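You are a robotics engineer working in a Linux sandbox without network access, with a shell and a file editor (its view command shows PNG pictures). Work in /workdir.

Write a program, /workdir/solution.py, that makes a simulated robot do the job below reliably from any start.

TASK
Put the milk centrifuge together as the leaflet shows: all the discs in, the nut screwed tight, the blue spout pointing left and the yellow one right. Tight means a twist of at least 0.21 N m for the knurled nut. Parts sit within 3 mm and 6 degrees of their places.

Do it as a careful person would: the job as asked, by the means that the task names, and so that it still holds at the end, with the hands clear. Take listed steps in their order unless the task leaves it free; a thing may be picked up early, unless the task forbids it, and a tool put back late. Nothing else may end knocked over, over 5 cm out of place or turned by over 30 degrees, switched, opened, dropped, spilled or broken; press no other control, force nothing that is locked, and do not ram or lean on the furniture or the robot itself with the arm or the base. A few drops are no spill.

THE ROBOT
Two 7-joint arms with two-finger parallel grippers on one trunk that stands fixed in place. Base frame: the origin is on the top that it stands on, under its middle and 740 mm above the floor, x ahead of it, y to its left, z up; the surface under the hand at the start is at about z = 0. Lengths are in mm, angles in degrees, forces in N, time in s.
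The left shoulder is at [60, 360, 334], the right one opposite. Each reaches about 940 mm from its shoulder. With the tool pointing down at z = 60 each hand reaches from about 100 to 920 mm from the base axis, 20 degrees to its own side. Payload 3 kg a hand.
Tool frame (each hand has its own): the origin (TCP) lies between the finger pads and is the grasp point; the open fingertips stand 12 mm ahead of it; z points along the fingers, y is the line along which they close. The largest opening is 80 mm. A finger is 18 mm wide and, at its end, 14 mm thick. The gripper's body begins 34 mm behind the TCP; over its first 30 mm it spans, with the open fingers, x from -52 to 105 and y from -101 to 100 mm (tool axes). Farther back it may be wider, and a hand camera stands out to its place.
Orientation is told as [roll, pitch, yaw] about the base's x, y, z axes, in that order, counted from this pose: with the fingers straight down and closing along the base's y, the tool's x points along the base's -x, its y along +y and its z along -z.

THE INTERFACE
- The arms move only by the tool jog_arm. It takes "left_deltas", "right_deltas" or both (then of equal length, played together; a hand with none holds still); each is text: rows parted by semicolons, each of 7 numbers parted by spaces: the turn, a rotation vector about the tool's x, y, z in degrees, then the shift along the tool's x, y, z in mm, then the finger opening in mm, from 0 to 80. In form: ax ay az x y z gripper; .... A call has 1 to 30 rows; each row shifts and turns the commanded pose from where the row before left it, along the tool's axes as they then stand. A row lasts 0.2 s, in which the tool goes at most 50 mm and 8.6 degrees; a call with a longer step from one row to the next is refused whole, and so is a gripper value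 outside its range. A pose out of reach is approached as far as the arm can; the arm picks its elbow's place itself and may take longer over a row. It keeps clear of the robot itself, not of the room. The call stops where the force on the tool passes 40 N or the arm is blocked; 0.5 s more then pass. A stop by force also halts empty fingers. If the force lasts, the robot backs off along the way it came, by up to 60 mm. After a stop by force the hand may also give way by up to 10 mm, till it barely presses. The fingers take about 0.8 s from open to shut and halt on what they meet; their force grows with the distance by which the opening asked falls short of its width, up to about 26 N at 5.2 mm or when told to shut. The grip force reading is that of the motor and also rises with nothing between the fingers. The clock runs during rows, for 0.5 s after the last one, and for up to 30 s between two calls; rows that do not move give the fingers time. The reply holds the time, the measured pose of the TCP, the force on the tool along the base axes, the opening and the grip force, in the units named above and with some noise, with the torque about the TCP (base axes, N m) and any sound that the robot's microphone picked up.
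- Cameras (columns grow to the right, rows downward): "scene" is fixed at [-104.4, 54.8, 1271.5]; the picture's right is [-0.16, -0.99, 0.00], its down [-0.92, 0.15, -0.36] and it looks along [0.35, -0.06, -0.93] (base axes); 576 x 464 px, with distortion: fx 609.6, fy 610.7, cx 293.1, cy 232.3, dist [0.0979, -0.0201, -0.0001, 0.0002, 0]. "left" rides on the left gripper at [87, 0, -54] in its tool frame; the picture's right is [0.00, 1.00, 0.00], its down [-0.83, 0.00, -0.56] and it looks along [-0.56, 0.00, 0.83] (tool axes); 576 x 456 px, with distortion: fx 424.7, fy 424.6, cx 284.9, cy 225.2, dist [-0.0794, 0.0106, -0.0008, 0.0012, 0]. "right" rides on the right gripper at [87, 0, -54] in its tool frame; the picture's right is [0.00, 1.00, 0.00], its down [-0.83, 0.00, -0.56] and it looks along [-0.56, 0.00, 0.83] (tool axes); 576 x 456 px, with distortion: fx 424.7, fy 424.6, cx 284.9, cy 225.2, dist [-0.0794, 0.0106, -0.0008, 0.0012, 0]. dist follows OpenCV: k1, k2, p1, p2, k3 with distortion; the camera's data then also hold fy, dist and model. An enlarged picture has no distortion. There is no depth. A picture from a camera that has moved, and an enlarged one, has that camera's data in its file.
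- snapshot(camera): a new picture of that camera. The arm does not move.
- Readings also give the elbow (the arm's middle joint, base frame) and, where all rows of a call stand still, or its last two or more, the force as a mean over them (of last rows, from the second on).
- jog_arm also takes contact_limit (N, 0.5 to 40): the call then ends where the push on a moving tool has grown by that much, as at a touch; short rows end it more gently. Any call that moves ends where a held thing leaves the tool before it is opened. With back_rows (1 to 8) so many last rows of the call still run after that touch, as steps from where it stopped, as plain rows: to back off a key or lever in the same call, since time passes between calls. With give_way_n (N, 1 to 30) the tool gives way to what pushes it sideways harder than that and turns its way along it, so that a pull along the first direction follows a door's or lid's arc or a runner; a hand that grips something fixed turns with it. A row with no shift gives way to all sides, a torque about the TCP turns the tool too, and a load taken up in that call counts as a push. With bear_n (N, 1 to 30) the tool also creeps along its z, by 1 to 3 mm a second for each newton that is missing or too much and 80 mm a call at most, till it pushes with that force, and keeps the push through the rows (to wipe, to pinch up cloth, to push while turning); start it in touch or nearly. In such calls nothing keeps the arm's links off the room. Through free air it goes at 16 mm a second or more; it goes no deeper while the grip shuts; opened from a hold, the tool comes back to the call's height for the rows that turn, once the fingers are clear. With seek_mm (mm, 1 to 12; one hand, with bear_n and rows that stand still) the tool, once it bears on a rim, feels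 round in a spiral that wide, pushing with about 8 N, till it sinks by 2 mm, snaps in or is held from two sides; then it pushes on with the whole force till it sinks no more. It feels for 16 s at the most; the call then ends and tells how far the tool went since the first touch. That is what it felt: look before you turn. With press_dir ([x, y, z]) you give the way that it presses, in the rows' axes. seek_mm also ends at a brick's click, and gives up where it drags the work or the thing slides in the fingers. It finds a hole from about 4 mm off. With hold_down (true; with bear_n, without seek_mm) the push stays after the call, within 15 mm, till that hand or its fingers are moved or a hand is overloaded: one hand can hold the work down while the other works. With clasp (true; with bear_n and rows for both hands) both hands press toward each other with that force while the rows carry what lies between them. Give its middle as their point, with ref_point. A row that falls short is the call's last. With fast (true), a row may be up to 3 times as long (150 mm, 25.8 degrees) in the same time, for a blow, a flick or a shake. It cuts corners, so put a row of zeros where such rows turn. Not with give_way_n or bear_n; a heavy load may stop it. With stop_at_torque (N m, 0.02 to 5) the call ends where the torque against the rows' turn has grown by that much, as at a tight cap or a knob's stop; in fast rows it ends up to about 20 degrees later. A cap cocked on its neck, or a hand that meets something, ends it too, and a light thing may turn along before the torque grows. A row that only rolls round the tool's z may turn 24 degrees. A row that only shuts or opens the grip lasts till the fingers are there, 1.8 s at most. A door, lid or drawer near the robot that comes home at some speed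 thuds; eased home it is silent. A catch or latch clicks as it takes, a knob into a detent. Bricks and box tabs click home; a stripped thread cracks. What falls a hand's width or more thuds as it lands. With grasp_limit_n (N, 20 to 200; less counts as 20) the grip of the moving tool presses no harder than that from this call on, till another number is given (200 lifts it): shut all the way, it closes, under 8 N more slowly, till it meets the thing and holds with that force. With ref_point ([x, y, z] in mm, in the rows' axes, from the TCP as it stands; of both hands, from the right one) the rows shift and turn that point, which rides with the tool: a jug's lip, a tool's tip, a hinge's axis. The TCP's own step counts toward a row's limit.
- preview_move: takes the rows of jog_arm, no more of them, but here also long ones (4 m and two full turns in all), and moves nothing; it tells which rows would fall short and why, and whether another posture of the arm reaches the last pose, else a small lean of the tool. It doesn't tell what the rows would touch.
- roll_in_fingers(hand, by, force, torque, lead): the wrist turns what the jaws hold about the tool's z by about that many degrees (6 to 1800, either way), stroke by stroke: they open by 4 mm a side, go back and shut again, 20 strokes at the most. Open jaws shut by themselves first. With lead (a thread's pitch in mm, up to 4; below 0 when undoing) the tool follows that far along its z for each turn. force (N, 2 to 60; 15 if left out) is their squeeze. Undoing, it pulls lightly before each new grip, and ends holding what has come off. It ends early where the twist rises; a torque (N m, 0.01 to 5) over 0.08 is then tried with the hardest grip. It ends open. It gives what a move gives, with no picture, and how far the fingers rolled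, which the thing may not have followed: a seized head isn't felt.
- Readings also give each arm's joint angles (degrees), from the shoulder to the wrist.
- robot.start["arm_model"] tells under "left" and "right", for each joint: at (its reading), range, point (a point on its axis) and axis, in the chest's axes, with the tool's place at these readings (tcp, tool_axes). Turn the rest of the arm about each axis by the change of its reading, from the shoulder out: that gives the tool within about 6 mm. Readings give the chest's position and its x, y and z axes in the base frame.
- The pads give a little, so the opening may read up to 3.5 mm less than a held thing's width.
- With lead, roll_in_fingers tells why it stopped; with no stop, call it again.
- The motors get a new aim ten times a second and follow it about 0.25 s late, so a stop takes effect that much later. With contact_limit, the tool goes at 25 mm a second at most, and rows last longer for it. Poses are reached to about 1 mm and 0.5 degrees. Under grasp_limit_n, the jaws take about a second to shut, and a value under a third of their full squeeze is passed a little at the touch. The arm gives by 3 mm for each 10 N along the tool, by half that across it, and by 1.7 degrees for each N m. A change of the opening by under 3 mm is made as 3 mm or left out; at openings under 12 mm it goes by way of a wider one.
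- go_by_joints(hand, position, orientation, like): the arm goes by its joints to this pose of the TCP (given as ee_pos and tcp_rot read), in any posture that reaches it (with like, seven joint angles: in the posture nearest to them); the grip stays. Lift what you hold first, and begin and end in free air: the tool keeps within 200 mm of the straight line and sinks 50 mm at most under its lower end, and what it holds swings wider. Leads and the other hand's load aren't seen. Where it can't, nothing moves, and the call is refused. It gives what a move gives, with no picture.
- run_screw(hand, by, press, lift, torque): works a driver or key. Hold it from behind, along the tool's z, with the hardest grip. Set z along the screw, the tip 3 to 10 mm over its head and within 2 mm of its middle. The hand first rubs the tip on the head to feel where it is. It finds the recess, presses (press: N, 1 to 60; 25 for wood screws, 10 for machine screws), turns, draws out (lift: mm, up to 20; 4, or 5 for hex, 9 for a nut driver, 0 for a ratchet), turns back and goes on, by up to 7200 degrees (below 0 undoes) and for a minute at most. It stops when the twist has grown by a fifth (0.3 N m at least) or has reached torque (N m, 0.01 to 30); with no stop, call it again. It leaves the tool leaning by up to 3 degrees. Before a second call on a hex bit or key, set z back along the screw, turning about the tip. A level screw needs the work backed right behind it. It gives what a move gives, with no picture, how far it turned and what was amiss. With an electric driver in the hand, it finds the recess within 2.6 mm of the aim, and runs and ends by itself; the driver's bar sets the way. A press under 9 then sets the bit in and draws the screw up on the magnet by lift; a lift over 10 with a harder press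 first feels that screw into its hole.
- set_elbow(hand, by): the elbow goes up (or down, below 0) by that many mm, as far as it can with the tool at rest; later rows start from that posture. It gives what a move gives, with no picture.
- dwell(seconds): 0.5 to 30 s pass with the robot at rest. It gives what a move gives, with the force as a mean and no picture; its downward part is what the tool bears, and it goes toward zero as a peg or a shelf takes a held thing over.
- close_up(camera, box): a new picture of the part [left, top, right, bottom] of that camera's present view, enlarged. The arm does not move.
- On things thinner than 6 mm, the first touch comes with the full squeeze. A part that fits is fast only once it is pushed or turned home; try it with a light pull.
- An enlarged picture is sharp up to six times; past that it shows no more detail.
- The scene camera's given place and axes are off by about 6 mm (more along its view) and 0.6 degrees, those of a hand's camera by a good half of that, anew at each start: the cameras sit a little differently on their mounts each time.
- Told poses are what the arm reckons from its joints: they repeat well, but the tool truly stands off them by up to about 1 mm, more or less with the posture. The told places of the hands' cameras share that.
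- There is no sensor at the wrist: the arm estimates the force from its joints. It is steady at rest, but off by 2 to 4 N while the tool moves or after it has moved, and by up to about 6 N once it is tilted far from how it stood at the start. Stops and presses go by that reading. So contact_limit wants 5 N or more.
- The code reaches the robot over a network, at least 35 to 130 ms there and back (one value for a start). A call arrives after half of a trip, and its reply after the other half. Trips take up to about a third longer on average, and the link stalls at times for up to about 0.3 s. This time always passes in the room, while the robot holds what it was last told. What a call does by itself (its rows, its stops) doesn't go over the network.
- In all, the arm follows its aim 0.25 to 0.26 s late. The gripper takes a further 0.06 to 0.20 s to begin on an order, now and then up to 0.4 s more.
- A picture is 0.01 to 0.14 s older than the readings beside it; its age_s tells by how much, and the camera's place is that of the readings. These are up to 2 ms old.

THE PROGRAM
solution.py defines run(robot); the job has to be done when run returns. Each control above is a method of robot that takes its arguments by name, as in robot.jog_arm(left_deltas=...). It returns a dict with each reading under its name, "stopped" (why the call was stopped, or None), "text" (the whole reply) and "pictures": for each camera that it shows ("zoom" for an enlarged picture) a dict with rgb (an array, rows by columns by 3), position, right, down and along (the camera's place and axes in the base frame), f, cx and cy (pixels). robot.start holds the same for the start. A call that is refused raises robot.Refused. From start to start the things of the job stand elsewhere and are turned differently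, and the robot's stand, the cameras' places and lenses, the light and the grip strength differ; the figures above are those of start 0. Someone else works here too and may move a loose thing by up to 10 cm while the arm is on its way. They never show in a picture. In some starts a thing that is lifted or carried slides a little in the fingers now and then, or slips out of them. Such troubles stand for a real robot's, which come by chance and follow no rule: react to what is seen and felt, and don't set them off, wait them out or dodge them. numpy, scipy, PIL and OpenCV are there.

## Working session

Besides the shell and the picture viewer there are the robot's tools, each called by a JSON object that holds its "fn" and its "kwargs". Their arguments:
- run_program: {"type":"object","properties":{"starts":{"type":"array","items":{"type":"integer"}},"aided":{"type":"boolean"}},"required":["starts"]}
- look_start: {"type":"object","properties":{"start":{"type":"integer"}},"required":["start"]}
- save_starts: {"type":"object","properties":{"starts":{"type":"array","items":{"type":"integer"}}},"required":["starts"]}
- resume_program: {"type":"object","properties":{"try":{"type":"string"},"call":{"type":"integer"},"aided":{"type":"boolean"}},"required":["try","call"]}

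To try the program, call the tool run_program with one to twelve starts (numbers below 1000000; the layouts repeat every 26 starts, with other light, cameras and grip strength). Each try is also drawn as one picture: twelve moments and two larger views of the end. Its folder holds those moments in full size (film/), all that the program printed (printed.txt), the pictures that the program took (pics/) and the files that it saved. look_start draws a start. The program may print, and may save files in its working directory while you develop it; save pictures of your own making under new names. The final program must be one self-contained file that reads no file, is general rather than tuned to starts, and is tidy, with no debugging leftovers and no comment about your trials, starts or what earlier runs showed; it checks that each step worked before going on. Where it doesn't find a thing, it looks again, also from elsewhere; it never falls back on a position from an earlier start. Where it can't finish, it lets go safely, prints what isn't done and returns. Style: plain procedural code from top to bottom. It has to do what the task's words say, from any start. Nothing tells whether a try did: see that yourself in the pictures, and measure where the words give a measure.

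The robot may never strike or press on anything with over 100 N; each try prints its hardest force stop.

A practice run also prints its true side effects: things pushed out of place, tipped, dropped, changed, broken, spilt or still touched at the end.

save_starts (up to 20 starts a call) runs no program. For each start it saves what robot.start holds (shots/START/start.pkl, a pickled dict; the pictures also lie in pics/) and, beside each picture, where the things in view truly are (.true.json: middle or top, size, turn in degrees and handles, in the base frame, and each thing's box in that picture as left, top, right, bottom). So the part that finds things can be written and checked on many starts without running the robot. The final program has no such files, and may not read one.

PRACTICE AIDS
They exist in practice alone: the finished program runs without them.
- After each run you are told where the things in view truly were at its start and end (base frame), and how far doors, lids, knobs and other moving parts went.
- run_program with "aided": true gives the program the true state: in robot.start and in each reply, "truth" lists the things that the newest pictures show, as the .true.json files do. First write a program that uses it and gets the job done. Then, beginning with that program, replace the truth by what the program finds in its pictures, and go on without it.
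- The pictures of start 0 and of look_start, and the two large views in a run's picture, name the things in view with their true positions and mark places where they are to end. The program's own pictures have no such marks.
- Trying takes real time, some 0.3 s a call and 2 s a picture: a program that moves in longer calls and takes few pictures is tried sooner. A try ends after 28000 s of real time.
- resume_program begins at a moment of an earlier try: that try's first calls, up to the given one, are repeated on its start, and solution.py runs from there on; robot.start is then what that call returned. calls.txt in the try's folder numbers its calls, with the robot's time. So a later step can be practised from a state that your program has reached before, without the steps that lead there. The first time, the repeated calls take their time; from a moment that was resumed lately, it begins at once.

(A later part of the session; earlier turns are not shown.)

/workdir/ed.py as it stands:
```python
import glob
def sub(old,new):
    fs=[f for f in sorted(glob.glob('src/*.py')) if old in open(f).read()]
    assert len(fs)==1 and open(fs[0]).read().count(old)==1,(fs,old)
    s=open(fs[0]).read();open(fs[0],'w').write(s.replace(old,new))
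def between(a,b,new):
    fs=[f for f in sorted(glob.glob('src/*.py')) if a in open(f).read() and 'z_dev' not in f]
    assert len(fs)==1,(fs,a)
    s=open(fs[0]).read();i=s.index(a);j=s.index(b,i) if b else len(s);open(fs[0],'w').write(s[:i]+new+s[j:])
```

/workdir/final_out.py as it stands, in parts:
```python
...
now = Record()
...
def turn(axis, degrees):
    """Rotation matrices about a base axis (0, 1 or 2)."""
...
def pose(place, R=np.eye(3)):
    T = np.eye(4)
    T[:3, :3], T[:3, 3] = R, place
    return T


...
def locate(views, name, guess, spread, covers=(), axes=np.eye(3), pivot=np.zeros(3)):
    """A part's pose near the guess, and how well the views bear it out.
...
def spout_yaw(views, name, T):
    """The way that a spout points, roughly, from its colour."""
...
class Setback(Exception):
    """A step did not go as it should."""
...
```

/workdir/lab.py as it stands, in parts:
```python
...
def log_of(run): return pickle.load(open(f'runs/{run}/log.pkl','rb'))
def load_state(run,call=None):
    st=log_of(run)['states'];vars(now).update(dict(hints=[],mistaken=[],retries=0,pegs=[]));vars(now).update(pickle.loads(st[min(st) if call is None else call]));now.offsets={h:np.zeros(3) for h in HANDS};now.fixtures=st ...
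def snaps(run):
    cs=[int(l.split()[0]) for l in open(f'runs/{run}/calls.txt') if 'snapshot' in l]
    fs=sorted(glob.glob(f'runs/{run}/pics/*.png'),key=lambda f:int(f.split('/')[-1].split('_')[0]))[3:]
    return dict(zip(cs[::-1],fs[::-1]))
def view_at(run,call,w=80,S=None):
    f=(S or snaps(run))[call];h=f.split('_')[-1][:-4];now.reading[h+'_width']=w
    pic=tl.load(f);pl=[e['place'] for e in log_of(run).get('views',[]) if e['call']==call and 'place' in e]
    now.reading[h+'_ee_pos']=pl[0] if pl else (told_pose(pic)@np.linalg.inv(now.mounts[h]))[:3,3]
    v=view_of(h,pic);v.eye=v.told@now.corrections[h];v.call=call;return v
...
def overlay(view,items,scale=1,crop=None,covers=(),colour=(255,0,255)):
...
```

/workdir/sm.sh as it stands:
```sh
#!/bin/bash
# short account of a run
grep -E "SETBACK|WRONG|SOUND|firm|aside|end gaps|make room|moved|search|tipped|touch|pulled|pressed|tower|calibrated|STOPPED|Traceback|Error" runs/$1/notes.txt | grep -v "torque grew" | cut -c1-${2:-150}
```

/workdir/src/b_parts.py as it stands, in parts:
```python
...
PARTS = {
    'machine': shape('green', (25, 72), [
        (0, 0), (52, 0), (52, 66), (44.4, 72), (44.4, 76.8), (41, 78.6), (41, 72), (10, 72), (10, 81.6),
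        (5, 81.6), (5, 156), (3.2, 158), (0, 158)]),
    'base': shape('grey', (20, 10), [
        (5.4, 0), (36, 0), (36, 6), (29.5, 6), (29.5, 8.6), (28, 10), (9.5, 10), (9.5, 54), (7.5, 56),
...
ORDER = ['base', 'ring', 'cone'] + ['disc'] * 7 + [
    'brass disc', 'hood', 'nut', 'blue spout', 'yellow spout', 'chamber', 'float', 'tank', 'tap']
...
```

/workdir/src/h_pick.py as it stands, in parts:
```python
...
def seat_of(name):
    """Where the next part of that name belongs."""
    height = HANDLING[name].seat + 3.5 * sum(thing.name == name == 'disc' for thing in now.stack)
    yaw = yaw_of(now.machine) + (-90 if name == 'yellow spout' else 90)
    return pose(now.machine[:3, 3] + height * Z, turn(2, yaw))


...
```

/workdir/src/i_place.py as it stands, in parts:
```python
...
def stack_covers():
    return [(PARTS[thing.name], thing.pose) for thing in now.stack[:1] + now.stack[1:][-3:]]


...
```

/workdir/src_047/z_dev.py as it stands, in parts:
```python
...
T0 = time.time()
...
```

```bash
cd /workdir && sed -n 281,560p src/h_pick.py
```

```text
def check_grip(view, covers=(), touched=False):
    """Follows how the held part has slid in the fingers, or has been tipped by a touch."""
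    held = now.held
    spread = (0.7, 0.7, 3, 1.5, 4, 2 * bool(PARTS[held.name].bars))
    _, support = in_tool(view, held.name, held.seen, (0.1, 0.1, 0.1, 0.1, 0.1, 0), covers)
    slid, better = in_tool(view, held.name, held.seen, spread, covers)
    if max(support, better) < 0.75 * held.support:
        guesses = [held.first] + [pose(-slide * view.tool[2, :3]) @ held.seen for slide in (6, 12)]
        if touched:
            guesses += [pose(PADS, turn(1, tip)) @ pose(-PADS) @ held.seen for tip in (-24, -16, -8, 8, 16, 24)]
        fits = [in_tool(view, held.name, guess, spread, covers) for guess in guesses]
        far, best = max(fits, key=lambda fit: fit[1])
        if best > 1.2 * max(support, better) + 0.03:
            slid, better = far, best
    note('in hand', held.name, 'same', support, 'slid', better, (slid - held.seen)[:3, 3], spin_of((slid @ np.linalg.inv(held.seen))[:3, :3]), width(held.hand), 'of', held.support)
    remember(view, held.name, view.tool @ slid)
    if empty(held.hand) or max(support, better) < min(0.17, 0.5 * held.support - 0.03):
        raise Setback('the %s has slipped' % held.name)
    if better > 1.15 * support + 0.02:
        held.grip, held.seen = slid @ np.linalg.inv(held.seen) @ held.grip, slid


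def grasp(thing, hand, grip, span):
    """Lowers the open fingers round a thing and shuts them; says whether they hold it."""
    goal = thing.pose @ np.linalg.inv(grip)
    if jog(hand, raised(goal, clearance(thing)), 5, contact_limit=12):
        return False
    settle(hand, raised(goal, clearance(thing)))
    lower(hand, goal, 3)
    note('down', (tool(hand) - goal)[:3, 3], now.reading[hand + '_force'])
    return tool(hand)[2, 3] < goal[2, 3] + 4 and shut_on(thing, hand, span)


def shut_on(thing, hand, span):
    """Shuts the fingers; if they hold the thing, it is measured in them."""
    name, opening = thing.name, now.opening[hand]
    set_fingers(hand, 0)
    note('shut', width(hand), now.reading[hand + '_grip_force'], now.reading[hand + '_force'])
    if empty(hand) or not span - 5 < width(hand) < span + 2.5:
        set_fingers(hand, opening)
        return False
    view, swivel = look(hand), 1.5 * bool(PARTS[name].bars or lying(thing.pose))
    pivot = (np.linalg.inv(thing.pose) @ view.tool)[:3, 3]
    T, support = locate([view], name, thing.pose, (1, 1, 0.2, 0.2, 0.2, swivel), pivot=pivot)
    grip = np.linalg.inv(view.tool) @ T
    seen, better = in_tool(view, name, grip, (1, 0.7, 1, 1, 1.5, swivel))
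    now.held = Record(name=name, hand=hand, span=span, home=T, first=seen, seen=seen, support=better,
                      grip=seen if better > 1.4 * support else grip)
    note('gripped', grip[:3, 3], (T - thing.pose)[:3, 3], support, 'free', (seen - grip)[:3, 3], spin_of((seen @ np.linalg.inv(grip))[:3, :3]), better)
    remember(view, name, T)
    return True


def approach(plans):
    """Brings a hand over the thing that the plans are for; gives the plan that it follows."""
    thing = plans[0].thing
    if not review(plans[0].hand, thing):
        raise Setback('something has been moved')
    for plan in plans[now.retries % 2::2][:4] or plans:
        with suppress(Setback):
            note('plan', thing.name, plan.hand, plan.posture, 'pitch', plan.pitch, 'span', plan.span, plan.ease, plan.room)
            travel(plan.hand, plan.posture)
            if reaches(plan.hand, thing.pose @ np.linalg.inv(plan.grip)):
                return plan
    raise Setback('no hand gets to the %s' % thing.name)


def pick(plans):
    plan = approach(plans)
    thing, hand = plan.thing, plan.hand
    set_fingers(hand, plan.opening)
    measure(look(hand), thing, 3)
    jog(hand, raised(thing.pose @ np.linalg.inv(plan.grip), clearance(thing)))
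    measure(look(hand), thing, 1)
    if not grasp(thing, hand, plan.grip, plan.span):
        lose(thing, 'the fingers have missed the %s' % thing.name)
    forget(thing)
    if on_peg(thing.name, now.held.home):
        now.pegs.append(now.held.home)
    if jog(hand, raised(tool(hand), 22), 4) or jog(hand, raised(tool(hand), plan.hover - 22), 15):
        raise Setback('the %s does not come up' % thing.name)
    check_grip(look(hand))


def release():
    """Opens the fingers a little and draws the hand up."""
    hand = now.held.hand
    set_fingers(hand, min(now.held.span + (5 if now.held.name == 'float' else 9), 80))
    now.held = None
    jog(hand, raised(tool(hand), 25), 5)
    jog(hand, raised(tool(hand), 40))


def free_places(name, home):
    """Poses at which a part would have room on the table: near its home, then where both hands reach."""
    rest_pose = pose(0 * Z)
    if lying(home):
        rest_pose = laid(name, home[:3, :3]) if name != 'tap' else PROPPED if home[2, 0] > 0.7 else FLAT
    reach = max([PARTS[name].radius + 25] + [length(piece.corners).max() for piece in PARTS[name].bars])
    spots = np.array([(x, now.machine[1, 3] + y, 0) for x in range(240, 640, 20) for y in range(-560, 561, 20)])
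    posts = np.vstack([obstacles(), ROBOT_POSTS + (0, 0, 50, 0, 0), standing([(*now.machine[:2, 3], 110, 300)])])
    room = room_gap(spots[:, None] + 5 * Z, np.array([reach]), posts)
    chosen = []
    for centre, count in ((home[:3, 3], 6), (450 * X, 11)):
        order = np.argsort(0.05 * length(spots - centre) - np.minimum(room, 50))
        for spot in spots[order][room[order] > 0]:
            if len(chosen) < count and all(length(spot - other) > 70 for other in chosen):
                chosen.append(spot)
    return [[pose(spot, turn(2, yaw)) @ rest_pose for yaw in range(0, 360, 30)] for spot in chosen]


def free_pegs(name, home):
    """The same for a disc on the pegs that have been cleared, nearest first."""
    if name != 'disc' or lying(home):
        return []
    pegs = [T for T in now.pegs if all(apart(T, other.pose) > 55 for other in now.loose)]
    return [[pose([*T[:2, 3], ON_PEG], turn(2, yaw)) for yaw in range(0, 360, 30)]
            for T in sorted(pegs, key=lambda T: apart(T, home))]


def put_down(places):
    """Sets the held part down at a place from which it is easily put in; says whether there is one."""
    held, posts, options = now.held, obstacles(), []
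    for poses in places(held.name, held.home):
        tools = [T @ np.linalg.inv(held.grip) for T in poses]
        ways = [(*best_posture(held.hand, [raised(T, 65), T], posts), T) for T in tools]
        ways = sorted((option for option in ways if option[0] > 10),
                      key=lambda option: 0.1 * np.abs(option[1] - joints(held.hand)).sum() - option[0])
        for ease, q, T in ways[:8 if PARTS[held.name].bars else 1]:
            again = pick_plans(Record(name=held.name, pose=T @ held.grip), posts, True)
            options.append((min(ease + 30, ease_of(again)), q, T))
        if any(option[0] > 65 for option in options):
            break
    if not options:
        return False
    ease, q, T = max(options, key=lambda option: option[0])
    home = T @ held.grip
    note('aside', held.name, home[:3, 3], yaw_of(home), ease, q - joints(held.hand))
    travel(held.hand, q)
    with suppress(Setback):
        check_grip(look(held.hand))
    T = home @ np.linalg.inv(held.grip)
    with suppress(Setback):
        settle(held.hand, raised(T, 14), 1)
    lower(held.hand, raised(T, -3), 7)
    if empty(held.hand):
        raise Setback('the %s has slipped' % held.name)
    home[:2, 3] = (tool(held.hand) @ held.grip)[:2, 3]
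    now.loose.append(Record(name=held.name, pose=home))
    release()
    return True


def put_aside():
    if not put_down(free_pegs) and not put_down(free_places):
        raise Setback('there is no room to put the %s down' % now.held.name)


def backed(T, distance):
    return T @ pose(-distance * Z)


def meetings(hold):
    """Ways to show the held part to the other hand for that grip: the ease and the two postures."""
    held, posts = now.held, obstacles()
    first, taker = np.linalg.inv(held.grip), OTHER[held.hand]
    leftward = unit((backed(first, 200) - backed(hold, 200))[:3, 3]) * (1 if taker == 'right' else -1)
    ahead = unit(np.cross(leftward, (0.3, 0.5, 0.8)))
    for place, angle in product(product((430, 510), (-120, 0, 120), (250, 350)), range(0, 360, 30)):
        T = pose(place, turn(1, angle) @ np.array([ahead, leftward, np.cross(ahead, leftward)]))
        ease, q = best_posture(held.hand, [T @ first, backed(T @ first, 70)], posts, 20)
        if ease > 0 and room_gap(apply(T, PARTS[held.name].skin), 30, posts) > 0:
            other_ease, other_q = best_posture(taker, [backed(T @ hold, 70), T @ hold], posts, 20)
            if other_ease > 0 and robot_gap(taker, *arm_balls(taker, other_q), q) > 3:
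                yield min(ease, other_ease) - 0.05 * place[2], q, other_q


def hand_over():
    """Passes a part that is held the wrong way up to the other hand, which takes it the right way up."""
    held = now.held
    name, giver, taker = held.name, held.hand, OTHER[held.hand]
    options = [(*meeting, hold, span) for hold, span in second_grips(name, np.linalg.inv(held.grip), held.span)[:4]
               for meeting in meetings(hold)]
    if not options:
        raise Setback('the hands cannot meet to turn the %s over' % name)
    ease, q, other_q, hold, span = max(options, key=lambda option: option[0])
    note('meeting', ease, tool_at(giver, q)[:3, 3], q, other_q, hold[:3, 3])
    travel(giver, q)
    set_fingers(taker, span + HANDLING[name].spare)
    travel(taker, other_q, False)
    thing = Record(name=name, pose=tool(giver) @ held.grip)
    for distance, spread in ((35, 3), (0, 1)):
        view = look(taker)
        T, support = locate([view], name, thing.pose, [spread] * 3 + [2 * spread] * 3, pivot=apply(hold, PADS))
        note('   offered', (T - thing.pose)[:3, 3], spin_of(T[:3, :3] @ thing.pose[:3, :3].T), support)
        remember(view, name, T)
        thing.pose = T
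        if empty(giver) or support < 0.2 or jog(taker, backed(T @ hold, distance), 4, contact_limit=9):
            break
    note('   reached', (np.linalg.inv(thing.pose @ hold) @ tool(taker))[:3, 3])
    taken = length((tool(taker) - thing.pose @ hold)[:3, 3]) < 3 and shut_on(thing, taker, span)
    if taken:
        now.held.home = pose([*held.home[:2, 3], 0])
        set_fingers(giver, min(held.span + 14, 80))
    free = giver if taken else taker
    jog(free, backed(tool(free), 70), 10)
    rest(free)
    if not taken:
        raise Setback('the other hand does not get hold of the %s' % name)


def shift(thing):
    """Moves a thing to a better place on the table, and sets it upright; says whether it could."""
    plans = pick_plans(thing, obstacles([thing]), False)
    if plans:
        pick(plans)
        if lying(thing.pose) and thing.name != 'tap':
            hand_over()
        put_aside()
    return bool(plans)


def covering(thing):
    """The loose things that lean on this one."""
    return [other for other in now.loose if other.pose[2, 3] > thing.pose[2, 3] + 1.5 and tilt_of(other.pose) > 3
            and not lying(other.pose)
            and apart(thing.pose, other.pose) < PARTS[thing.name].radius + PARTS[other.name].radius - 1]


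def make_room(name):
    """Moves aside what could hardly be reached once that part, or with the base the whole bowl, is on the machine."""
    widest = 'hood' if name == 'base' else name
    posts = np.vstack([obstacles(now.loose), posts_of(Record(name=widest, pose=seat_of(widest)))])
    for thing in list(now.loose):
        if thing.name != name and apart(thing.pose, now.machine) < 250 and any(thing is other for other in now.loose):
            later = ease_of(pick_plans(thing, posts, False))
            if later < 30 and ease_of(pick_plans(thing, obstacles([thing]), False)) > later + 20:
                note('make room', thing.name, later)
                shift(thing)


def fetch(name):
    """Picks up a part of that name, after moving away whatever hinders that."""
    for wished_ease in (35, 35, 0, -np.inf):
        if name in missing():
            search(now.hints)
        things = [thing for thing in now.loose if thing.name == name]
        if not things:
            raise Setback('the %s is not to be found' % name)
        things.sort(key=lambda thing: 99 * len(covering(thing)) - thing.pose[2, 3]
                    + 9 * now.retries * now.dice.random())
        thing, plans = things[0], []
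        if covering(thing) and shift(covering(thing)[0]):
            continue
        for other in things:
            if ease_of(plans) < 50 and (other is thing or not covering(other)):
                plans = max(plans, pick_plans(other, obstacles([other]), True), key=ease_of)
        thing = plans[0].thing if plans else thing
        if ease_of(plans) < wished_ease:
            if ease_of(pick_plans(thing, obstacles([thing]), False)) > ease_of(plans) + 35 and shift(thing):
                continue
            neighbours = sorted(now.loose, key=lambda other: apart(other.pose, thing.pose))[1:4]
            helpful = [other for other in neighbours if apart(other.pose, thing.pose) < 200
                       and ease_of(pick_plans(thing, obstacles([thing, other]), False)) > max(ease_of(plans) + 35, 0)]
            if helpful and shift(helpful[0]):
                continue
        if plans:
            return pick(plans)
    lose(thing, 'no hand gets to the %s' % name)
```

```bash
cd /workdir && cat src/i_place.py
```

```text
# ---------------------------------------------------------------- putting in place

def stack_covers():
    return [(PARTS[thing.name], thing.pose) for thing in now.stack[:1] + now.stack[1:][-3:]]


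def roll(hand, degrees, step, **options):
    """Rolls the tool about its z; gives why it was stopped, or None."""
    count = int(abs(degrees) / step) + 1
    return play(hand, [[0, 0, degrees / count, 0, 0, 0, now.opening[hand]]] * count, **options)


def turn_nut(hand, free):
    """One stroke, fast for as many degrees as the nut surely runs free.

    Gives how far it went, and whether the nut withstood a tight twist; it is then turned a little more.
    """
    start = tool(hand)

    def turned():
        return wrap(yaw_of(start) - yaw_of(tool(hand)) - STROKE / 2) + STROKE / 2

    if free > 20:
        jog(hand, raised(start, -1))
        roll(hand, min(free, STROKE), 22, stop_at_torque=2 * TIGHT)
    firm = turned() < STROKE - 40 and bool(roll(hand, STROKE - 15 - turned(), 8, stop_at_torque=TIGHT))
    if firm:
        note('   firm at', turned(), now.reading[hand + '_ft_torque'])
        roll(hand, 15, 4, stop_at_torque=2 * TIGHT)
        note('   then', turned(), now.reading[hand + '_ft_torque'], width(hand))
    return turned(), firm


def start_thread(seat):
    """Turns the held nut onto the spindle until it withstands a light pull.

    Its two faces look alike, but only one takes the thread: if it does not take, it is turned over.
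    """
    hand = now.held.hand
    for attempt in range(now.retries, now.retries + 3):
        insert(seat, 0.5 * (attempt > 1) * heading(137 * attempt))
        check_grip(look(hand), stack_covers(), True)
        check_nut_level()
        turned, _ = turn_nut(hand, STROKE)
        start = tool(hand)
        play(hand, [[0, 0, 0, 0, 0, -1, 0]] * 5)
        note('pulled', (tool(hand) - start)[2, 3], now.reading[hand + '_force'])
        if tool(hand)[2, 3] < start[2, 3] + 2:
            play(hand, [[0, 0, 0, 0, 0, 1, 0]] * 4)
            return
        jog(hand, raised(start, 12), 3)
        roll(hand, -turned, 22)
    jog(hand, raised(tool(hand), 40))
    now.held.grip = now.held.grip @ pose(PARTS['nut'].height * Z, turn(0, 180))
    hand_over()
    raise Setback('the nut does not take the thread')


def check_nut_level():
    if tilt_of(DOWN @ now.held.grip[:3, :3]) > 4:
        raise Setback('the nut has tipped in the fingers')


def tighten_nut():
    """Runs the nut down its thread, stroke by stroke, until it is tight.

    The twist's reading is noisy, so two fresh grips in a row must meet the twist at once.
    """
    nut, withstood = now.stack[-1], 0
    hold, span, _ = next(grips(nut, 0))
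    ease, q, seat, hand = max([(*placing(hand, 'nut', np.linalg.inv(hold)), hand) for hand in HANDS],
                              key=lambda option: option[0] + 20 * (apart(tool(option[3]), nut.pose) < 150))
    if ease == -np.inf:
        raise Setback('no hand can turn the nut')
    travel(hand, q)
    set_fingers(hand, span + 10)
    reckoned = nut.pose[2, 3] - seat[2, 3]
    for _ in range(22):
        view, guess = look(hand), raised(seat, max(reckoned, 0))
        T, support = locate([view], 'nut', guess, (1, 1, 1.5, 0, 0, 0), stack_covers()[:-1])
        note('nut', T[:3, 3] - seat[:3, 3], support, reckoned)
        remember(view, 'nut', T)
        seen = max((T if support > 0.15 else guess)[2, 3] - seat[2, 3], 0)
        nut.pose, reckoned = raised(seat, seen), seen if seen > 1.3 else reckoned
        settle(hand, nut.pose @ hold, 0.8)
        set_fingers(hand, 0)
        if abs(width(hand) - span) > 6:
            set_fingers(hand, span + 10)
            lose(now.stack.pop(), 'the nut is not on the spindle')
        turned, firm = turn_nut(hand, (reckoned - 1) * 360 / LEAD)
        set_fingers(hand, span + 10)
        reckoned -= LEAD * turned / 360
        withstood = withstood + 1 if firm and turned < 45 and seen < 2 else 0
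        if withstood == 2 or reckoned < -2.5:
            if withstood < 2:
                print('The fingers slip on the seated nut: it is as tight as the hardest grip makes it.')
            nut.pose = seat
            jog(hand, raised(tool(hand), 65), 10)
            return
        roll(hand, -turned, 22)
    raise Setback('the nut does not get tight')


def aim(view, seat):
    """The seat; for the nut, the float and the tap it is moved onto the axis of the part below."""
    held, under = now.held, now.stack[-1]
    covers = [(PARTS[held.name], view.tool @ held.grip)]
    T, support = locate([view], under.name, under.pose, (1, 1, 0.2, 0, 0, 0), covers)
    note('under', (T - now.machine)[:3, 3], support)
    if held.name in ('nut', 'float', 'tap') and support > 0.2:
        return pose([*T[:2, 3], seat[2, 3]], seat[:3, :3])
    return seat


def insert(seat, miss=0 * Z):
    """Lowers the held part onto its guide by touch; where it catches, it is tried a little aside."""
    held = now.held
    hand, name, how = held.hand, held.name, HANDLING[held.name]

    def at(height):
        return pose(miss) @ raised(seat, height - seat[2, 3]) @ np.linalg.inv(held.grip)

    floor = lowest(name, held.grip, seat)
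    top = max(how.entry + 5, floor + 5, 162 if name in ('base', 'hood') else 0)
    home = max(floor, how.entry if name == 'nut' else seat[2, 3])
    for attempt in range(8):
        settle(hand, at(top), 1)
        before, view = tool(hand) @ held.grip, look(hand)
        check_grip(view, stack_covers(), attempt > 0)
        if name == 'nut':
            check_nut_level()
        if attempt == 0:
            seat = aim(view, seat)
        else:
            # A part that has caught is tipped in the fingers, away from the side that it must go to.
            tipped = ((tool(hand) @ held.grip)[:3, 2] - before[:3, 2]) @ tool(hand)[:3, :3] * (1, 4, 0)
            note('   tipped', np.degrees(tipped))
            if length(tipped) > 0.03 and attempt < 4:
                miss = miss - 1.1 * unit(tool(hand)[:3, :3] @ tipped * (1, 1, 0))
            else:
                miss = 1.5 * heading(137 * attempt)
        settle(hand, at(top), 0.4)
        lower(hand, at(floor), 7 if name == 'nut' else 4)
        T = tool(hand) @ held.grip
        note('lowered', T[:3, 3] - seat[:3, 3], 'home', home - seat[2, 3], now.reading[hand + '_force'])
        beside_hole = name == 'tap' and T[2, 3] < home - 1.5
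        if T[2, 3] < home + 3 and not beside_hole:
            return
    raise Setback('the %s does not go in' % name)


def judge(views, name, seat):
    """The pose of a part that was let go over its seat, or None, and whether it sits right."""
    swivel = 3 * bool(PARTS[name].bars)
    T, support = locate(views, name, seat, (2, 2, 3, 2, 2, swivel), stack_covers())
    off, off_support = locate(views, name, seat, (5, 5, 3, 4, 4, swivel), stack_covers())
    note('seated', name, (T - seat)[:3, 3], 'tilt', tilt_of(T), 'yaw', wrap(yaw_of(T) - yaw_of(seat)), support, 'off', (off - seat)[:3, 3], off_support)
    if off_support > 1.2 * support:
        T, support = off, off_support
    remember(views[-1], name, T)
    level, level_support = locate(views, name, seat, (1.5, 1.5, 0.2, 0, 0, swivel), stack_covers())
    note('   level', (level - seat)[:3, 3], level_support)
    if level_support > (0.5 if name == 'tap' else 0.8) * support:
        T, support = level, level_support
    if support < 0.2:
        return None, False
    leeway = 3.3 if name == 'ring' else 5
    return T, apart(T, seat) < leeway and abs(T[2, 3] - seat[2, 3]) < 2.5 and tilt_of(T) < 4


def inspect(hand, name, seat):
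    """Judges a part from where the hand is and, if need be, from higher up as well."""
    view = look(hand)
    T, right = judge([view], name, seat)
    if not right:
        jog(hand, raised(tool(hand), 35))
        T, right = judge([view, look(hand)], name, seat)
    return T, right


def look_at_tower(top):
    """Views from all round of the machine and what is on it, up to that height."""
    hand = min(HANDS, key=lambda hand: apart(tool(hand), now.machine))
    set_fingers(hand, 80)
    return look_round(hand, max(top - 150, 0))


def found_in_place(name):
    """Whether a part that was last seen over the machine sits right on it; it is then counted in.

    If it lies askew there, it is counted as a loose thing.
    """
    if name not in missing() or not any(length(hint - now.machine[:2, 3]) < 100 for hint in now.hints):
        return False
    seat = raised(seat_of(name), 9 if name == 'nut' else 0)
    now.loose.append(Record(name=name, pose=raised(seat, 15)))
    try:
        views = look_at_tower(seat[2, 3] + PARTS[name].height + 15)
    finally:
        now.loose.pop()
    T, right = judge(views, name, seat)
    the_one_below = T is not None and 'disc' in name and T[2, 3] < seat[2, 3] - 2
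    if T is not None and not the_one_below:
        (now.stack if right else now.loose).append(Record(name=name, pose=T))
    return right


def place():
    """Puts the held part in; if it does not sit right, it is taken up and put in again."""
    hand, name = now.held.hand, now.held.name
    ease, q, seat = placing(hand, name, now.held.grip)
    note('place', name, q, ease)
    if ease == -np.inf:
        raise Setback('the %s cannot be put in with this grip' % name)
    travel(hand, q)
    check_grip(look(hand))
    if name == 'nut':
        start_thread(seat)
        now.stack.append(Record(name=name, pose=raised(seat, 8)))
        return release()
    for attempt in range(3):
        held = now.held
        insert(seat)
        release()
        T, right = inspect(hand, name, seat)
        note('RIGHT' if right else 'WRONG')
        if right:
            now.stack.append(Record(name=name, pose=T))
            return
        now.hints = [seat[:2, 3]]
        if attempt == 2 or T is None or name == 'tap' or T[2, 3] < lowest(name, held.grip, seat) - 1.5:
            break
        if not grasp(Record(name=name, pose=T), hand, held.grip, held.span):
            break
    raise Setback('the %s does not sit right' % name)


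def check_spout():
    """Measures from all round which way the uppermost spout points; if it is off, it counts as loose again."""
    spout = now.stack[-1]
    views = look_at_tower(spout.pose[2, 3] + PARTS[spout.name].height)
    T, _ = locate(views, spout.name, spout.pose, (1, 1, 0.2, 0, 0, 0))
    T = T @ pose(0 * Z, turn(2, spout_yaw(views, spout.name, T)))
    spout.pose, support = locate(views, 'tube', T, (0, 0, 0, 0, 0, 3))
    askew = abs(wrap(yaw_of(spout.pose) - yaw_of(seat_of(spout.name))))
    note('spout points', len(views), yaw_of(T), yaw_of(spout.pose), askew, support)
    if support < 0.15:
        raise Setback('the tube of the %s is not to be seen' % spout.name)
    if askew > 2.5 + 0.3 * now.retries:
        now.loose.append(now.stack.pop())
        raise Setback('the %s points %.0f degrees off' % (spout.name, askew))


def over_tap():
    """Takes a hand over the tap in the tank; gives that hand, the grip and its width."""
    tap, options = now.stack[-1], []
    for hold, span, _ in grips(tap, 0):
        for hand in HANDS:
            ease, q = best_posture(hand, [raised(tap.pose @ hold, 65), tap.pose @ hold], obstacles([tap]))
            options.append((ease + 20 * (apart(tool(hand), tap.pose) < 150), q, hand, hold, span))
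    _, q, hand, hold, span = max(options, key=lambda option: option[0])
    travel(hand, q)
    set_fingers(hand, span + 20)
    tap.pose = locate([look(hand)], 'tap', tap.pose, (1.5, 1.5, 0.2, 0, 0, 1), stack_covers()[:-1])[0]
    return hand, np.linalg.inv(hold), span


def press_tap():
    """Pushes the tap home with the shut fingertips, until it is felt to sink no more."""
    hand, grip, _ = over_tap()
    tap, heights = now.stack[-1], []
    on_top = raised(tap.pose @ np.linalg.inv(grip), TAP_HOME - tap.pose[2, 3] + TAP_LENGTH - HANDLING['tap'].tips)
    set_fingers(hand, 0)
    for _ in range(4):
        settle(hand, raised(on_top, 15))
        jog(hand, raised(on_top, -6), 1.5, contact_limit=6)
        heights.append(tool(hand)[2, 3] - on_top[2, 3])
        note('touch', heights[-1], now.reading[hand + '_force'])
        sunk = len(heights) > 1 and (abs(heights[-1]) < 1 or heights[-2] - heights[-1] < 0.5)
        if not sunk:
            play(hand, still(hand, 6), bear_n=30)
            note('pressed', (tool(hand) - on_top)[:3, 3], now.reading[hand + '_force'], width(hand))
        jog(hand, raised(tool(hand), 50 if sunk else 20))
        if sunk:
            break
    if abs(heights[-1]) > 2.5:
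        raise Setback('the tap does not go home')
    tap.pose[2, 3] = TAP_HOME


def centre_tower():
    """The tiers have some play on each other; by the tap, they are drawn onto the machine's axis."""
    tank, tap = now.stack[-2:]
    for attempt in range(3):
        views = look_at_tower(TAP_HOME + TAP_LENGTH)
        T, support = locate(views, 'tank', tank.pose, (1.5, 1.5, 0.5, 0, 0, 0), [(PARTS['tap'], tap.pose)])
        note('tower', len(views), (T - now.machine)[:3, 3], support, [locate([v], 'tank', T, (1.5, 1.5, 0.2, 0, 0, 0), [(PARTS['tap'], tap.pose)])[0][:2, 3] - now.machine[:2, 3] for v in views])
        if support > 0.2 and apart(T, now.machine) < 1 + 0.5 * attempt:
            return
        if support > 0.2 and attempt < 2:
            hand, grip, span = over_tap()
            if grasp(tap, hand, grip, span):
                tap.pose[:2, 3] += now.machine[:2, 3] - T[:2, 3]
                with suppress(Setback, now.robot.Refused):
                    settle(hand, pose([*(tap.pose - tool(hand) @ now.held.grip)[:2, 3], 0]) @ tool(hand), 0.4)
                release()
    raise Setback('the tank is not seen on the axis of the machine')


# ---------------------------------------------------------------- the whole job

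def assemble(name):
    put_in = name == now.stack[-1].name != 'disc'
    if not put_in and not found_in_place(name):
        if name in ('base', 'hood', 'blue spout', 'yellow spout', 'chamber', 'tank'):
            make_room(name)
        fetch(name)
        # On the table only the very fingertips get at a disc's rim; on a peg they take it firmly.
        if not on_peg(name, now.held.home) and put_down(free_pegs):
            fetch(name)
        place()
    if name == 'nut':
        tighten_nut()
    if 'spout' in name:
        check_spout()


def back_off():
    """After a setback: draws the hands up, and puts down what is still held."""
    for hand in HANDS:
        rise = 50 if tool(hand)[2, 3] < 300 else 0
        if now.held and now.held.hand == hand and apart(tool(hand) @ now.held.grip, now.machine) < 20:
            rise = max(rise, OVER_SPINDLE - (tool(hand) @ now.held.grip)[2, 3])
        here, there = (post_gaps(*hand_balls(raised(tool(hand), up), width(hand)), obstacles()) for up in (0, rise))
        if rise and there > min(here, 0) - 3:
            jog(hand, raised(tool(hand), rise), 8)
    if now.held:
        hand = now.held.hand
        if empty(hand):
            now.held, now.hints = None, [tool(hand)[:2, 3]]
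        else:
            put_aside()


def persist(step, *arguments):
    """Does a step, anew after each setback; says whether it came off."""
    for now.retries in range(9):
        try:
            if now.retries:
                back_off()
            step(*arguments)
            return True
        except (Setback, now.robot.Refused) as trouble:
            note('SETBACK', trouble)
            print('Setback: %s.' % trouble)
    return False


def let_go():
    """Sets down what is still held: on a free spot if it can, or else on whatever is below."""
    with suppress(Setback, now.robot.Refused):
        back_off()
    if now.held:
        hand = now.held.hand
        with suppress(now.robot.Refused):
            lower(hand, raised(tool(hand), -(tool(hand) @ now.held.grip)[2, 3]), 5)
            release()


def begin(robot):
    now.robot, now.reading, now.dice = robot, dict(robot.start), np.random.default_rng(0)
    now.offsets = {hand: np.zeros(3) for hand in HANDS}
    now.limits = np.array(robot.start['arm_model']['right']['range'], float)
    now.mounts = {hand: np.linalg.inv(tool(hand)) @ told_pose(robot.start['pictures'][hand]) for hand in HANDS}
    now.corrections = {hand: np.eye(4) for hand in HANDS}
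    now.opening = {hand: 80 for hand in HANDS}
    now.table, now.held, now.retries = {}, None, 0
    now.loose, now.stack, now.pegs, now.hints, now.mistaken = [], [], [], [], []


def do_the_job():
    """Goes through the steps in their order; gives what is left undone."""
    last_steps = ['pressing the tap home', 'centring the tank']
    if not persist(survey):
        return ORDER + last_steps
    for index, name in enumerate(ORDER):
        if not persist(assemble, name):
            return ORDER[index:] + last_steps
    if not persist(press_tap):
        return last_steps
    if not persist(centre_tower):
        return last_steps[1:]
    return []


def run(robot):
    begin(robot)
    undone = do_the_job()
    if undone:
        let_go()
    for hand in HANDS:
        with suppress(Setback, robot.Refused):
            rest(hand)
    print('Not done: %s.' % ', '.join(undone) if undone else 'The centrifuge is put together.')
```

```bash
cd /workdir && ls runs | tail -30; grep -h "spout points" runs/047*/notes.txt | head -60; cat lab.py; cat t73.py; cat t74.py
```

```text
044_start52
044_start53
044_start56
045_start52
045_start53
045_start56
046_start104
046_start105
046_start106
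046_start107
046_start108
046_start91
046_start92
046_start93
046_start94
046_start95
046_start96
046_start97
047_start107
047_start109
047_start110
047_start111
047_start112
047_start113
047_start114
047_start115
047_start116
047_start121
047_start95
047_start96
745|991|1659 spout points 4 89.43 89.60 0.10 0.18
785|1044|1726 spout points 4 -91.90 -90.55 0.05 0.24
923|1360|2095 spout points 4 89.94 89.56 0.44 0.18
968|1421|2162 spout points 4 -90.85 -91.91 1.91 0.29
666|856|1540 spout points 4 89.98 89.61 0.39 0.14
676|874|1557 spout points 4 89.61 89.53 0.47 0.14
686|891|1573 spout points 4 89.53 89.68 0.32 0.14
696|908|1589 spout points 4 89.68 89.79 0.21 0.14
706|925|1605 spout points 4 89.79 89.70 0.30 0.14
716|942|1622 spout points 4 89.70 89.60 0.40 0.14
726|959|1638 spout points 4 89.60 89.50 0.50 0.15
774|1022|1717 spout points 4 -91.97 -91.58 1.58 0.24
648|829|1384 spout points 4 90.40 90.08 0.42 0.22
687|885|1445 spout points 4 -90.09 -89.69 0.19 0.23
818|1223|2163 spout points 4 89.44 89.18 0.82 0.17
862|1281|2232 spout points 4 -88.82 -87.68 2.32 0.21
756|1046|2020 spout points 4 89.86 90.34 0.34 0.14
766|1065|2037 spout points 4 90.34 90.39 0.39 0.13
776|1082|2052 spout points 4 90.39 89.60 0.40 0.13
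786|1100|2068 spout points 4 89.60 90.16 0.16 0.14
796|1118|2084 spout points 4 90.16 89.51 0.49 0.14
806|1136|2101 spout points 4 89.51 89.48 0.52 0.14
816|1154|2116 spout points 4 89.48 89.31 0.69 0.17
897|1264|2239 spout points 4 -89.19 -88.50 1.50 0.24
731|1007|1702 spout points 4 90.61 90.17 0.33 0.26
794|1110|1826 spout points 4 -89.09 -90.49 0.99 0.27
671|921|1527 spout points 4 90.27 89.97 0.03 0.14
681|939|1544 spout points 4 89.97 90.27 0.27 0.15
691|957|1560 spout points 4 90.27 89.98 0.02 0.16
751|1065|1695 spout points 4 -87.81 -86.94 3.06 0.27
751|1065|1695 SETBACK the yellow spout points 3 degrees off
792|1123|1758 spout points 4 -90.03 -89.75 0.25 0.29
684|943|1533 spout points 4 90.74 91.54 1.04 0.15
725|998|1595 spout points 4 -89.50 -89.46 0.04 0.23
845|1155|1915 spout points 4 90.02 89.90 0.60 0.20
886|1212|1982 spout points 4 -89.51 -90.35 0.85 0.21
"""offline access to logged runs, with all of the sources loaded"""
import pickle,time,sys,json,glob,os
from PIL import Image
import tl
for f in sorted(glob.glob('src/*.py')):
    if 'z_dev' not in f: exec(compile(open(f).read(),f,'exec'))
np.set_printoptions(precision=1,suppress=True,linewidth=190)
def note(*a): pass
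def remember(*a): pass
def eye_of(view): return view.eye if hasattr(view,'eye') else view.told@now.corrections[view.camera]
RUNS={0:'010_start0',**{s:f'015_start{s}' for s in (1,2,3,4)},**{s:f'016_start{s}' for s in range(6,18)}}
import functools
@functools.lru_cache(None)
def log_of(run): return pickle.load(open(f'runs/{run}/log.pkl','rb'))
def load_state(run,call=None):
    st=log_of(run)['states'];vars(now).update(dict(hints=[],mistaken=[],retries=0,pegs=[]));vars(now).update(pickle.loads(st[min(st) if call is None else call]));now.offsets={h:np.zeros(3) for h in HANDS};now.fixtures=standing(now.fixtures[:,:4]);return min(st) if call is None else call
def snaps(run):
    cs=[int(l.split()[0]) for l in open(f'runs/{run}/calls.txt') if 'snapshot' in l]
    fs=sorted(glob.glob(f'runs/{run}/pics/*.png'),key=lambda f:int(f.split('/')[-1].split('_')[0]))[3:]
    return dict(zip(cs[::-1],fs[::-1]))
def view_at(run,call,w=80,S=None):
    f=(S or snaps(run))[call];h=f.split('_')[-1][:-4];now.reading[h+'_width']=w
    pic=tl.load(f);pl=[e['place'] for e in log_of(run).get('views',[]) if e['call']==call and 'place' in e]
    now.reading[h+'_ee_pos']=pl[0] if pl else (told_pose(pic)@np.linalg.inv(now.mounts[h]))[:3,3]
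    v=view_of(h,pic);v.eye=v.told@now.corrections[h];v.call=call;return v
def survey_views(run):
    c=load_state(run);S=snaps(run);vs=[view_at(run,k,80,S) for k in sorted(S) if k<=c]
    return [v for v in vs if v.told[2,3]>500][1:]
def overlay(view,items,scale=1,crop=None,covers=(),colour=(255,0,255)):
    im=np.clip(view.rgb,0,255).astype(np.uint8)
    im=cv2.resize(im,None,fx=scale,fy=scale,interpolation=cv2.INTER_CUBIC);ps=[]
    for name,T in items:
        Tc=np.linalg.inv(eye_of(view))@T
        p,n=seen_edges(view,PARTS[name],Tc,covers)
        if not len(p): continue
        for u in (pixels(view,apply(Tc,p))+0.5)*scale-0.5:
            ps.append(u);cv2.circle(im,(int(round(u[0])),int(round(u[1]))),0 if scale>=3 or scale<1 else 1,colour,-1)
    if crop and ps:
        c=(np.min(ps,0)+np.max(ps,0))/2;x0=int(np.clip(c[0]-crop/2,0,im.shape[1]-crop));y0=int(np.clip(c[1]-crop/2,0,im.shape[0]-crop));im=im[y0:y0+crop,x0:x0+crop]
    return np.ascontiguousarray(im)
from lab import *
run='045_start53';load_state(run,1141);now.loose=[];now.mistaken=[];S=snaps(run)
W={e['call']:e['width'] for e in log_of(run)['views']}
vs=[view_at(run,c,W[c],S) for c in (1089,1094)]
for v in vs:
    f=find([v],['tap']*3,[rests,landings,tumbles]);print([(t.pose[:3,3],round(tilt_of(t.pose)),round(float(t.score),2)) for t in f],flush=True)
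f=find(vs,['tap'],[rests,landings,tumbles],np.array([355,-5]))
t=f[0];print(t.pose,t.score)
now.reading['left_joint angles']=now.reading['right_joint angles']=RESTING
def note(*a): pass
for th in (t,Record(name='tap',pose=pose([643,-300.8,0],turn(2,0))),Record(name='tap',pose=pose([662,-301.8,0],turn(2,0)))):
    for final in (True,False):
        ps=pick_plans(th,obstacles(),final);print(final,[(p.hand,p.pitch,p.span,round(p.ease),round(float(p.room),1)) for p in ps[:6]])
"""do the stricter finger rules take away plans at the start of logged runs?"""
from lab import *
for run in sys.argv[1:]:
    load_state(run);now.reading['left_joint angles']=now.reading['right_joint angles']=RESTING
    out=[]
    for t in now.loose:
        if on_peg(t.name,t.pose): continue
        e=ease_of(pick_plans(t,obstacles([t]),False))
        if e<40: out.append((t.name,t.pose[:3,3].round().tolist(),round(float(e)) if e>-1e9 else None))
    print(run,out,flush=True)
```

```bash
cd /workdir && cat src/z_dev.py; cat final.py; nproc; free -g
```

```text
# ---------------------------------------------------------------- development only
import pickle, time, os, traceback
np.set_printoptions(precision=1, suppress=True, linewidth=200)
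LOG, SAID, VIEWS = [], [], []
NOTES = open('notes.txt', 'w')
CALLS = [0]
T0 = time.time()


def note(*items):
    if not items or items[0] is None: return
    words = ['%d|%.0f|%.0f' % (CALLS[0], now.reading['time'], time.time() - T0), *['%.2f' % v if isinstance(v, (float, np.floating)) else v for v in items]]
    print(*words, file=NOTES, flush=True)
    if items[0] in ('WRONG', 'SOUND') and len(SAID) < 8:
        SAID.append(1)
        print(*words)


SEEN_KEYS = set()


def note_reply(control, arguments, reply):
    if reply['stopped'] and ('contact_limit' not in arguments or 'passed' in reply['stopped']): note('STOPPED', control, reply['stopped'][:110])
    for line in reply['text'].split('\n'):
        key = line.split(':')[0]
        if key not in now.robot.start and not key.startswith('stopped') and 'stops so far' not in key and control != 'snapshot' and not key.startswith(('left', 'right')): note('SOUND', line[:150])


def remember(view, name, T):
    LOG.append(dict(call=view.call, camera=view.camera, told=view.told, name=name, pose=T, tool=view.tool, eye=eye_of(view), width=width(view.camera),
                    held=now.held and now.held.name, stack=[(t.name, t.pose) for t in now.stack]))


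class Counted:
    def __init__(self, robot):
        self.robot, self.start, self.Refused = robot, robot.start, robot.Refused

    def __getattr__(self, name):
        def counted(**kw):
            reply = getattr(self.robot, name)(**kw)
            CALLS[0] += 1
            return reply
        return counted


plain_look = look


def look(hand):
    view = plain_look(hand)
    view.call = CALLS[0]
    VIEWS.append(dict(call=view.call, camera=hand, width=width(hand), joints=joints(hand), place=view.tool[:3, 3]))
    return view


STATES = {}


def checkpoint():
    state = {k: v for k, v in vars(now).items() if k not in ('robot', 'options')}
    state['reading'] = {k: v for k, v in now.reading.items() if k != 'pictures'}
    STATES[CALLS[0]] = pickle.dumps(state)


plain_assemble, plain_run, plain_press = assemble, run, press_tap


def press_tap():
    checkpoint()
    note('===== press')
    plain_press()


def assemble(name):
    checkpoint()
    if len(now.stack) == 1: print('missing', missing())
    if len(now.stack) > STOP_AFTER:
        raise SystemExit
    note('=====', name)
    plain_assemble(name)


def run(robot):
    try:
        if RESUME:
            now.pegs = []
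            vars(now).update(pickle.loads(RESUME[1]))
            CALLS[0] = RESUME[0]
            now.fixtures = standing(now.fixtures[:, :4])
            now.robot = Counted(robot)
            for name in ORDER[len(now.stack) - 1:]:
                if not persist(assemble, name): raise SystemExit
            persist(press_tap) and persist(centre_tower)
            for hand in HANDS:
                rest(hand)
        else:
            plain_run(Counted(robot))
    except SystemExit:
        pass
    except Exception:
        print(traceback.format_exc()[-400:])
        note(traceback.format_exc())
    pickle.dump(dict(log=LOG, states=STATES, views=VIEWS), open('log.pkl', 'wb'))
"""final.py [out]: writes the program without the development lines"""
import sys,glob,re
out=[]
for f in sorted(glob.glob('src/*.py')):
    if 'z_dev' in f: continue
    t=''.join(l for l in open(f) if not re.match(r'\s*(note|note_reply|remember)\(',l))
    out.append(t.strip('\n'))
s='\n\n\n'.join(out)+'\n'
compile(s,'x','exec')
for i,l in enumerate(s.split('\n')):
    if len(l)>120: print('long',i+1,len(l),l[:80])
print(len(s.split('\n')),'lines')
open(sys.argv[1] if sys.argv[1:] else 'final_out.py','w').write(s)
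2
               total        used        free      shared  buff/cache   available
Mem:               3           0           3           0           0           3
Swap:              0           0           0
```

```bash
cd /workdir && cat > t81.py <<'E'
from lab import *
np.set_printoptions(precision=2)
for run,end in (('047_start111',666),('047_start114',756),('047_start116',671),('047_start116',751),('047_start113',818)):
    L=log_of(run);st=[c for c in L['states'] if c<=end];load_state(run,max(st));S=snaps(run)
    vs=[e for e in L['views'] if e['call']<=end][-4:]
    views=[view_at(run,e['call'],e['width'],S) for e in vs]
    name=ORDER[len(now.stack)-1];T0=seat_of(name)
    T,_=locate(views,name,T0,(1,1,0.2,0,0,0))
    T=T@pose(0*Z,turn(2,spout_yaw(views,name,T)))
    out=[]
    for d in (0,15,-15,40,90,180):
        Td=T@pose(0*Z,turn(2,d))
        out.append([locate(views,'tube',Td,(0,0,0,0,0,3),cv)[1] for cv in ((),[(PARTS[name],Td)],[(PARTS['chamber'],T)]+stack_covers())])
    print(run,name,np.array(out).T,flush=True)
    if run.endswith('111'):
        Tt=locate(views,'tube',T,(0,0,0,0,0,3))[0]
        Image.fromarray(np.vstack([np.hstack([overlay(v,[('tube',Tt)]) for v in views[i:i+2]]) for i in (0,2)])).save('v/s.png')
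E
python3 t81.py
```

```text
047_start111 blue spout [[0.14 0.05 0.04 0.05 0.04 0.06]
 [0.19 0.04 0.03 0.03 0.03 0.04]
 [0.18 0.05 0.04 0.02 0.03 0.04]]
047_start114 blue spout [[0.13 0.06 0.04 0.05 0.05 0.05]
 [0.19 0.07 0.03 0.02 0.04 0.04]
 [0.18 0.06 0.04 0.02 0.03 0.04]]
047_start116 blue spout [[0.15 0.05 0.05 0.04 0.04 0.05]
 [0.21 0.04 0.04 0.02 0.03 0.04]
 [0.2  0.04 0.04 0.02 0.02 0.04]]
047_start116 yellow spout [[0.27 0.05 0.07 0.05 0.04 0.06]
 [0.31 0.04 0.06 0.06 0.04 0.06]
 [0.31 0.04 0.06 0.05 0.04 0.06]]
047_start113 yellow spout [[0.04 0.04 0.04 0.03 0.05 0.03]
 [0.05 0.04 0.06 0.02 0.05 0.04]
 [0.05 0.04 0.05 0.02 0.05 0.04]]
```

```bash
cd /workdir && python3 - <<'E'
from ed import *
sub("""    spout.pose, support = locate(views, 'tube', T, (0, 0, 0, 0, 0, 3))
""","""    spout.pose, support = locate(views, 'tube', T, (0, 0, 0, 0, 0, 3), [(PARTS[spout.name], T)])
""")
sub("""    if support < 0.15:
        raise Setback('the tube of""","""    if support < 0.1:
        raise Setback('the tube of""")
E
./sm.sh 047_start121 | head -70; ls runs/047_start121 runs/047_start121/film
```

```text
17|28|27 calibrated left 4 [ 0.6 -1.7  2.8 -0.1 -0.2 -0.1  2.1 11.2] 0.41 [310.  100.2]
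34|56|55 calibrated right 4 [ 7.9  0.5  5.7 -0.1  0.5  0.   0.4  0.6] 0.40 [310.4 100.8]
104|170|426 STOPPED jog_arm stopped in row 1 (left hand): the force on the tool passed its limit at 40 N (the readings are from after the 
115|187|447 SETBACK the cone is not where it was
124|205|465 search [236.  337.8] ['cone'] 1 cone [175.1 311.8   0. ] 0 0.60
124|205|470    search gives [174.9 311.6  -1.7] 1 0.45
124|205|512 SETBACK no hand gets to the cone
133|254|547 search [174.9 311.6] ['cone'] 1 cone [175.1 312.    4. ] 177 0.50
133|254|551    search gives [175.  311.9  -2. ] 1 0.34
164|312|624 search [ 520.  -139.8] ['cone'] 1 cone [ 718.3 -123.2   20.2] 92 0.25
179|350|673 search [250.  580.2] ['cone'] 1 cone [185.1 336.9  42.5] 174 0.28
179|350|677    search gives [176. 311.   0.] 0 0.34
183|362|727 SETBACK no hand gets to the cone
189|405|759 search [176. 311.] ['cone'] 1 cone [175.3 311.7   3.8] 177 0.50
189|405|763    search gives [175.4 311.5   0. ] 0 0.37
189|405|802 SETBACK no hand gets to the cone
198|453|833 search [175.4 311.5] ['cone'] 1 cone [175.1 312.    3.8] 177 0.37
198|453|838    search gives [175.3 311.5   0. ] 0 0.26
204|469|854 search [305.4 311.5] ['cone'] 1 cone [459.  117.5  27.9] 112 0.26
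204|469|860    search gives [459.3 116.6  26.8] 112 0.24
225|516|921 search [ 520.  -139.8] ['cone'] 1 cone [ 724.9 -123.1   21.3] 92 0.26
240|553|968 search [250.  580.2] ['cone'] 1 cone [184.4 336.1  41.3] 174 0.29
240|553|973    search gives [176.2 311.1   0. ] 0 0.25
244|565|1019 SETBACK no hand gets to the cone
250|606|1047 search [175.3 311.5] ['cone'] 1 cone [175.1 312.1   4. ] 177 0.50
250|606|1053    search gives [175.1 311.9  -1.8] 1 0.35
250|606|1095 SETBACK no hand gets to the cone
259|654|1129 search [175.1 311.9] ['cone'] 1 cone [175.2 311.9   4.1] 177 0.37
259|654|1133    search gives [175.1 311.7  -1.7] 1 0.25
314|746|1244 search [250.  580.2] ['cone'] 1 cone [185.2 337.8  44.6] 172 0.30
314|746|1248    search gives [175.7 311.1   0. ] 0 0.25
318|758|1291 SETBACK no hand gets to the cone
324|801|1320 search [175.7 311.1] ['cone'] 1 cone [175.  311.8   4.2] 177 0.50
324|801|1324    search gives [175.3 311.5   0. ] 0 0.36
324|801|1358 SETBACK no hand gets to the cone
333|851|1394 search [175.3 311.5] ['cone'] 1 cone [175.  311.7   4.3] 175 0.37
333|851|1398    search gives [175.3 311.5   0. ] 0 0.27
377|937|1502 search [250.  580.2] ['cone'] 1 cone [185.6 338.8  45.5] 173 0.28
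377|937|1506    search gives [176.3 311.1   0. ] 0 0.25
381|947|1548 SETBACK no hand gets to the cone
runs/047_start121:
calls.txt
film
film.png
log.pkl
notes.txt
pics
printed.txt
solution.py

runs/047_start121/film:
00_0s.png
01_25s.png
02_56s.png
03_113s.png
04_146s.png
05_180s.png
06_269s.png
07_336s.png
08_462s.png
09_598s.png
10_796s.png
11_980s.png
```

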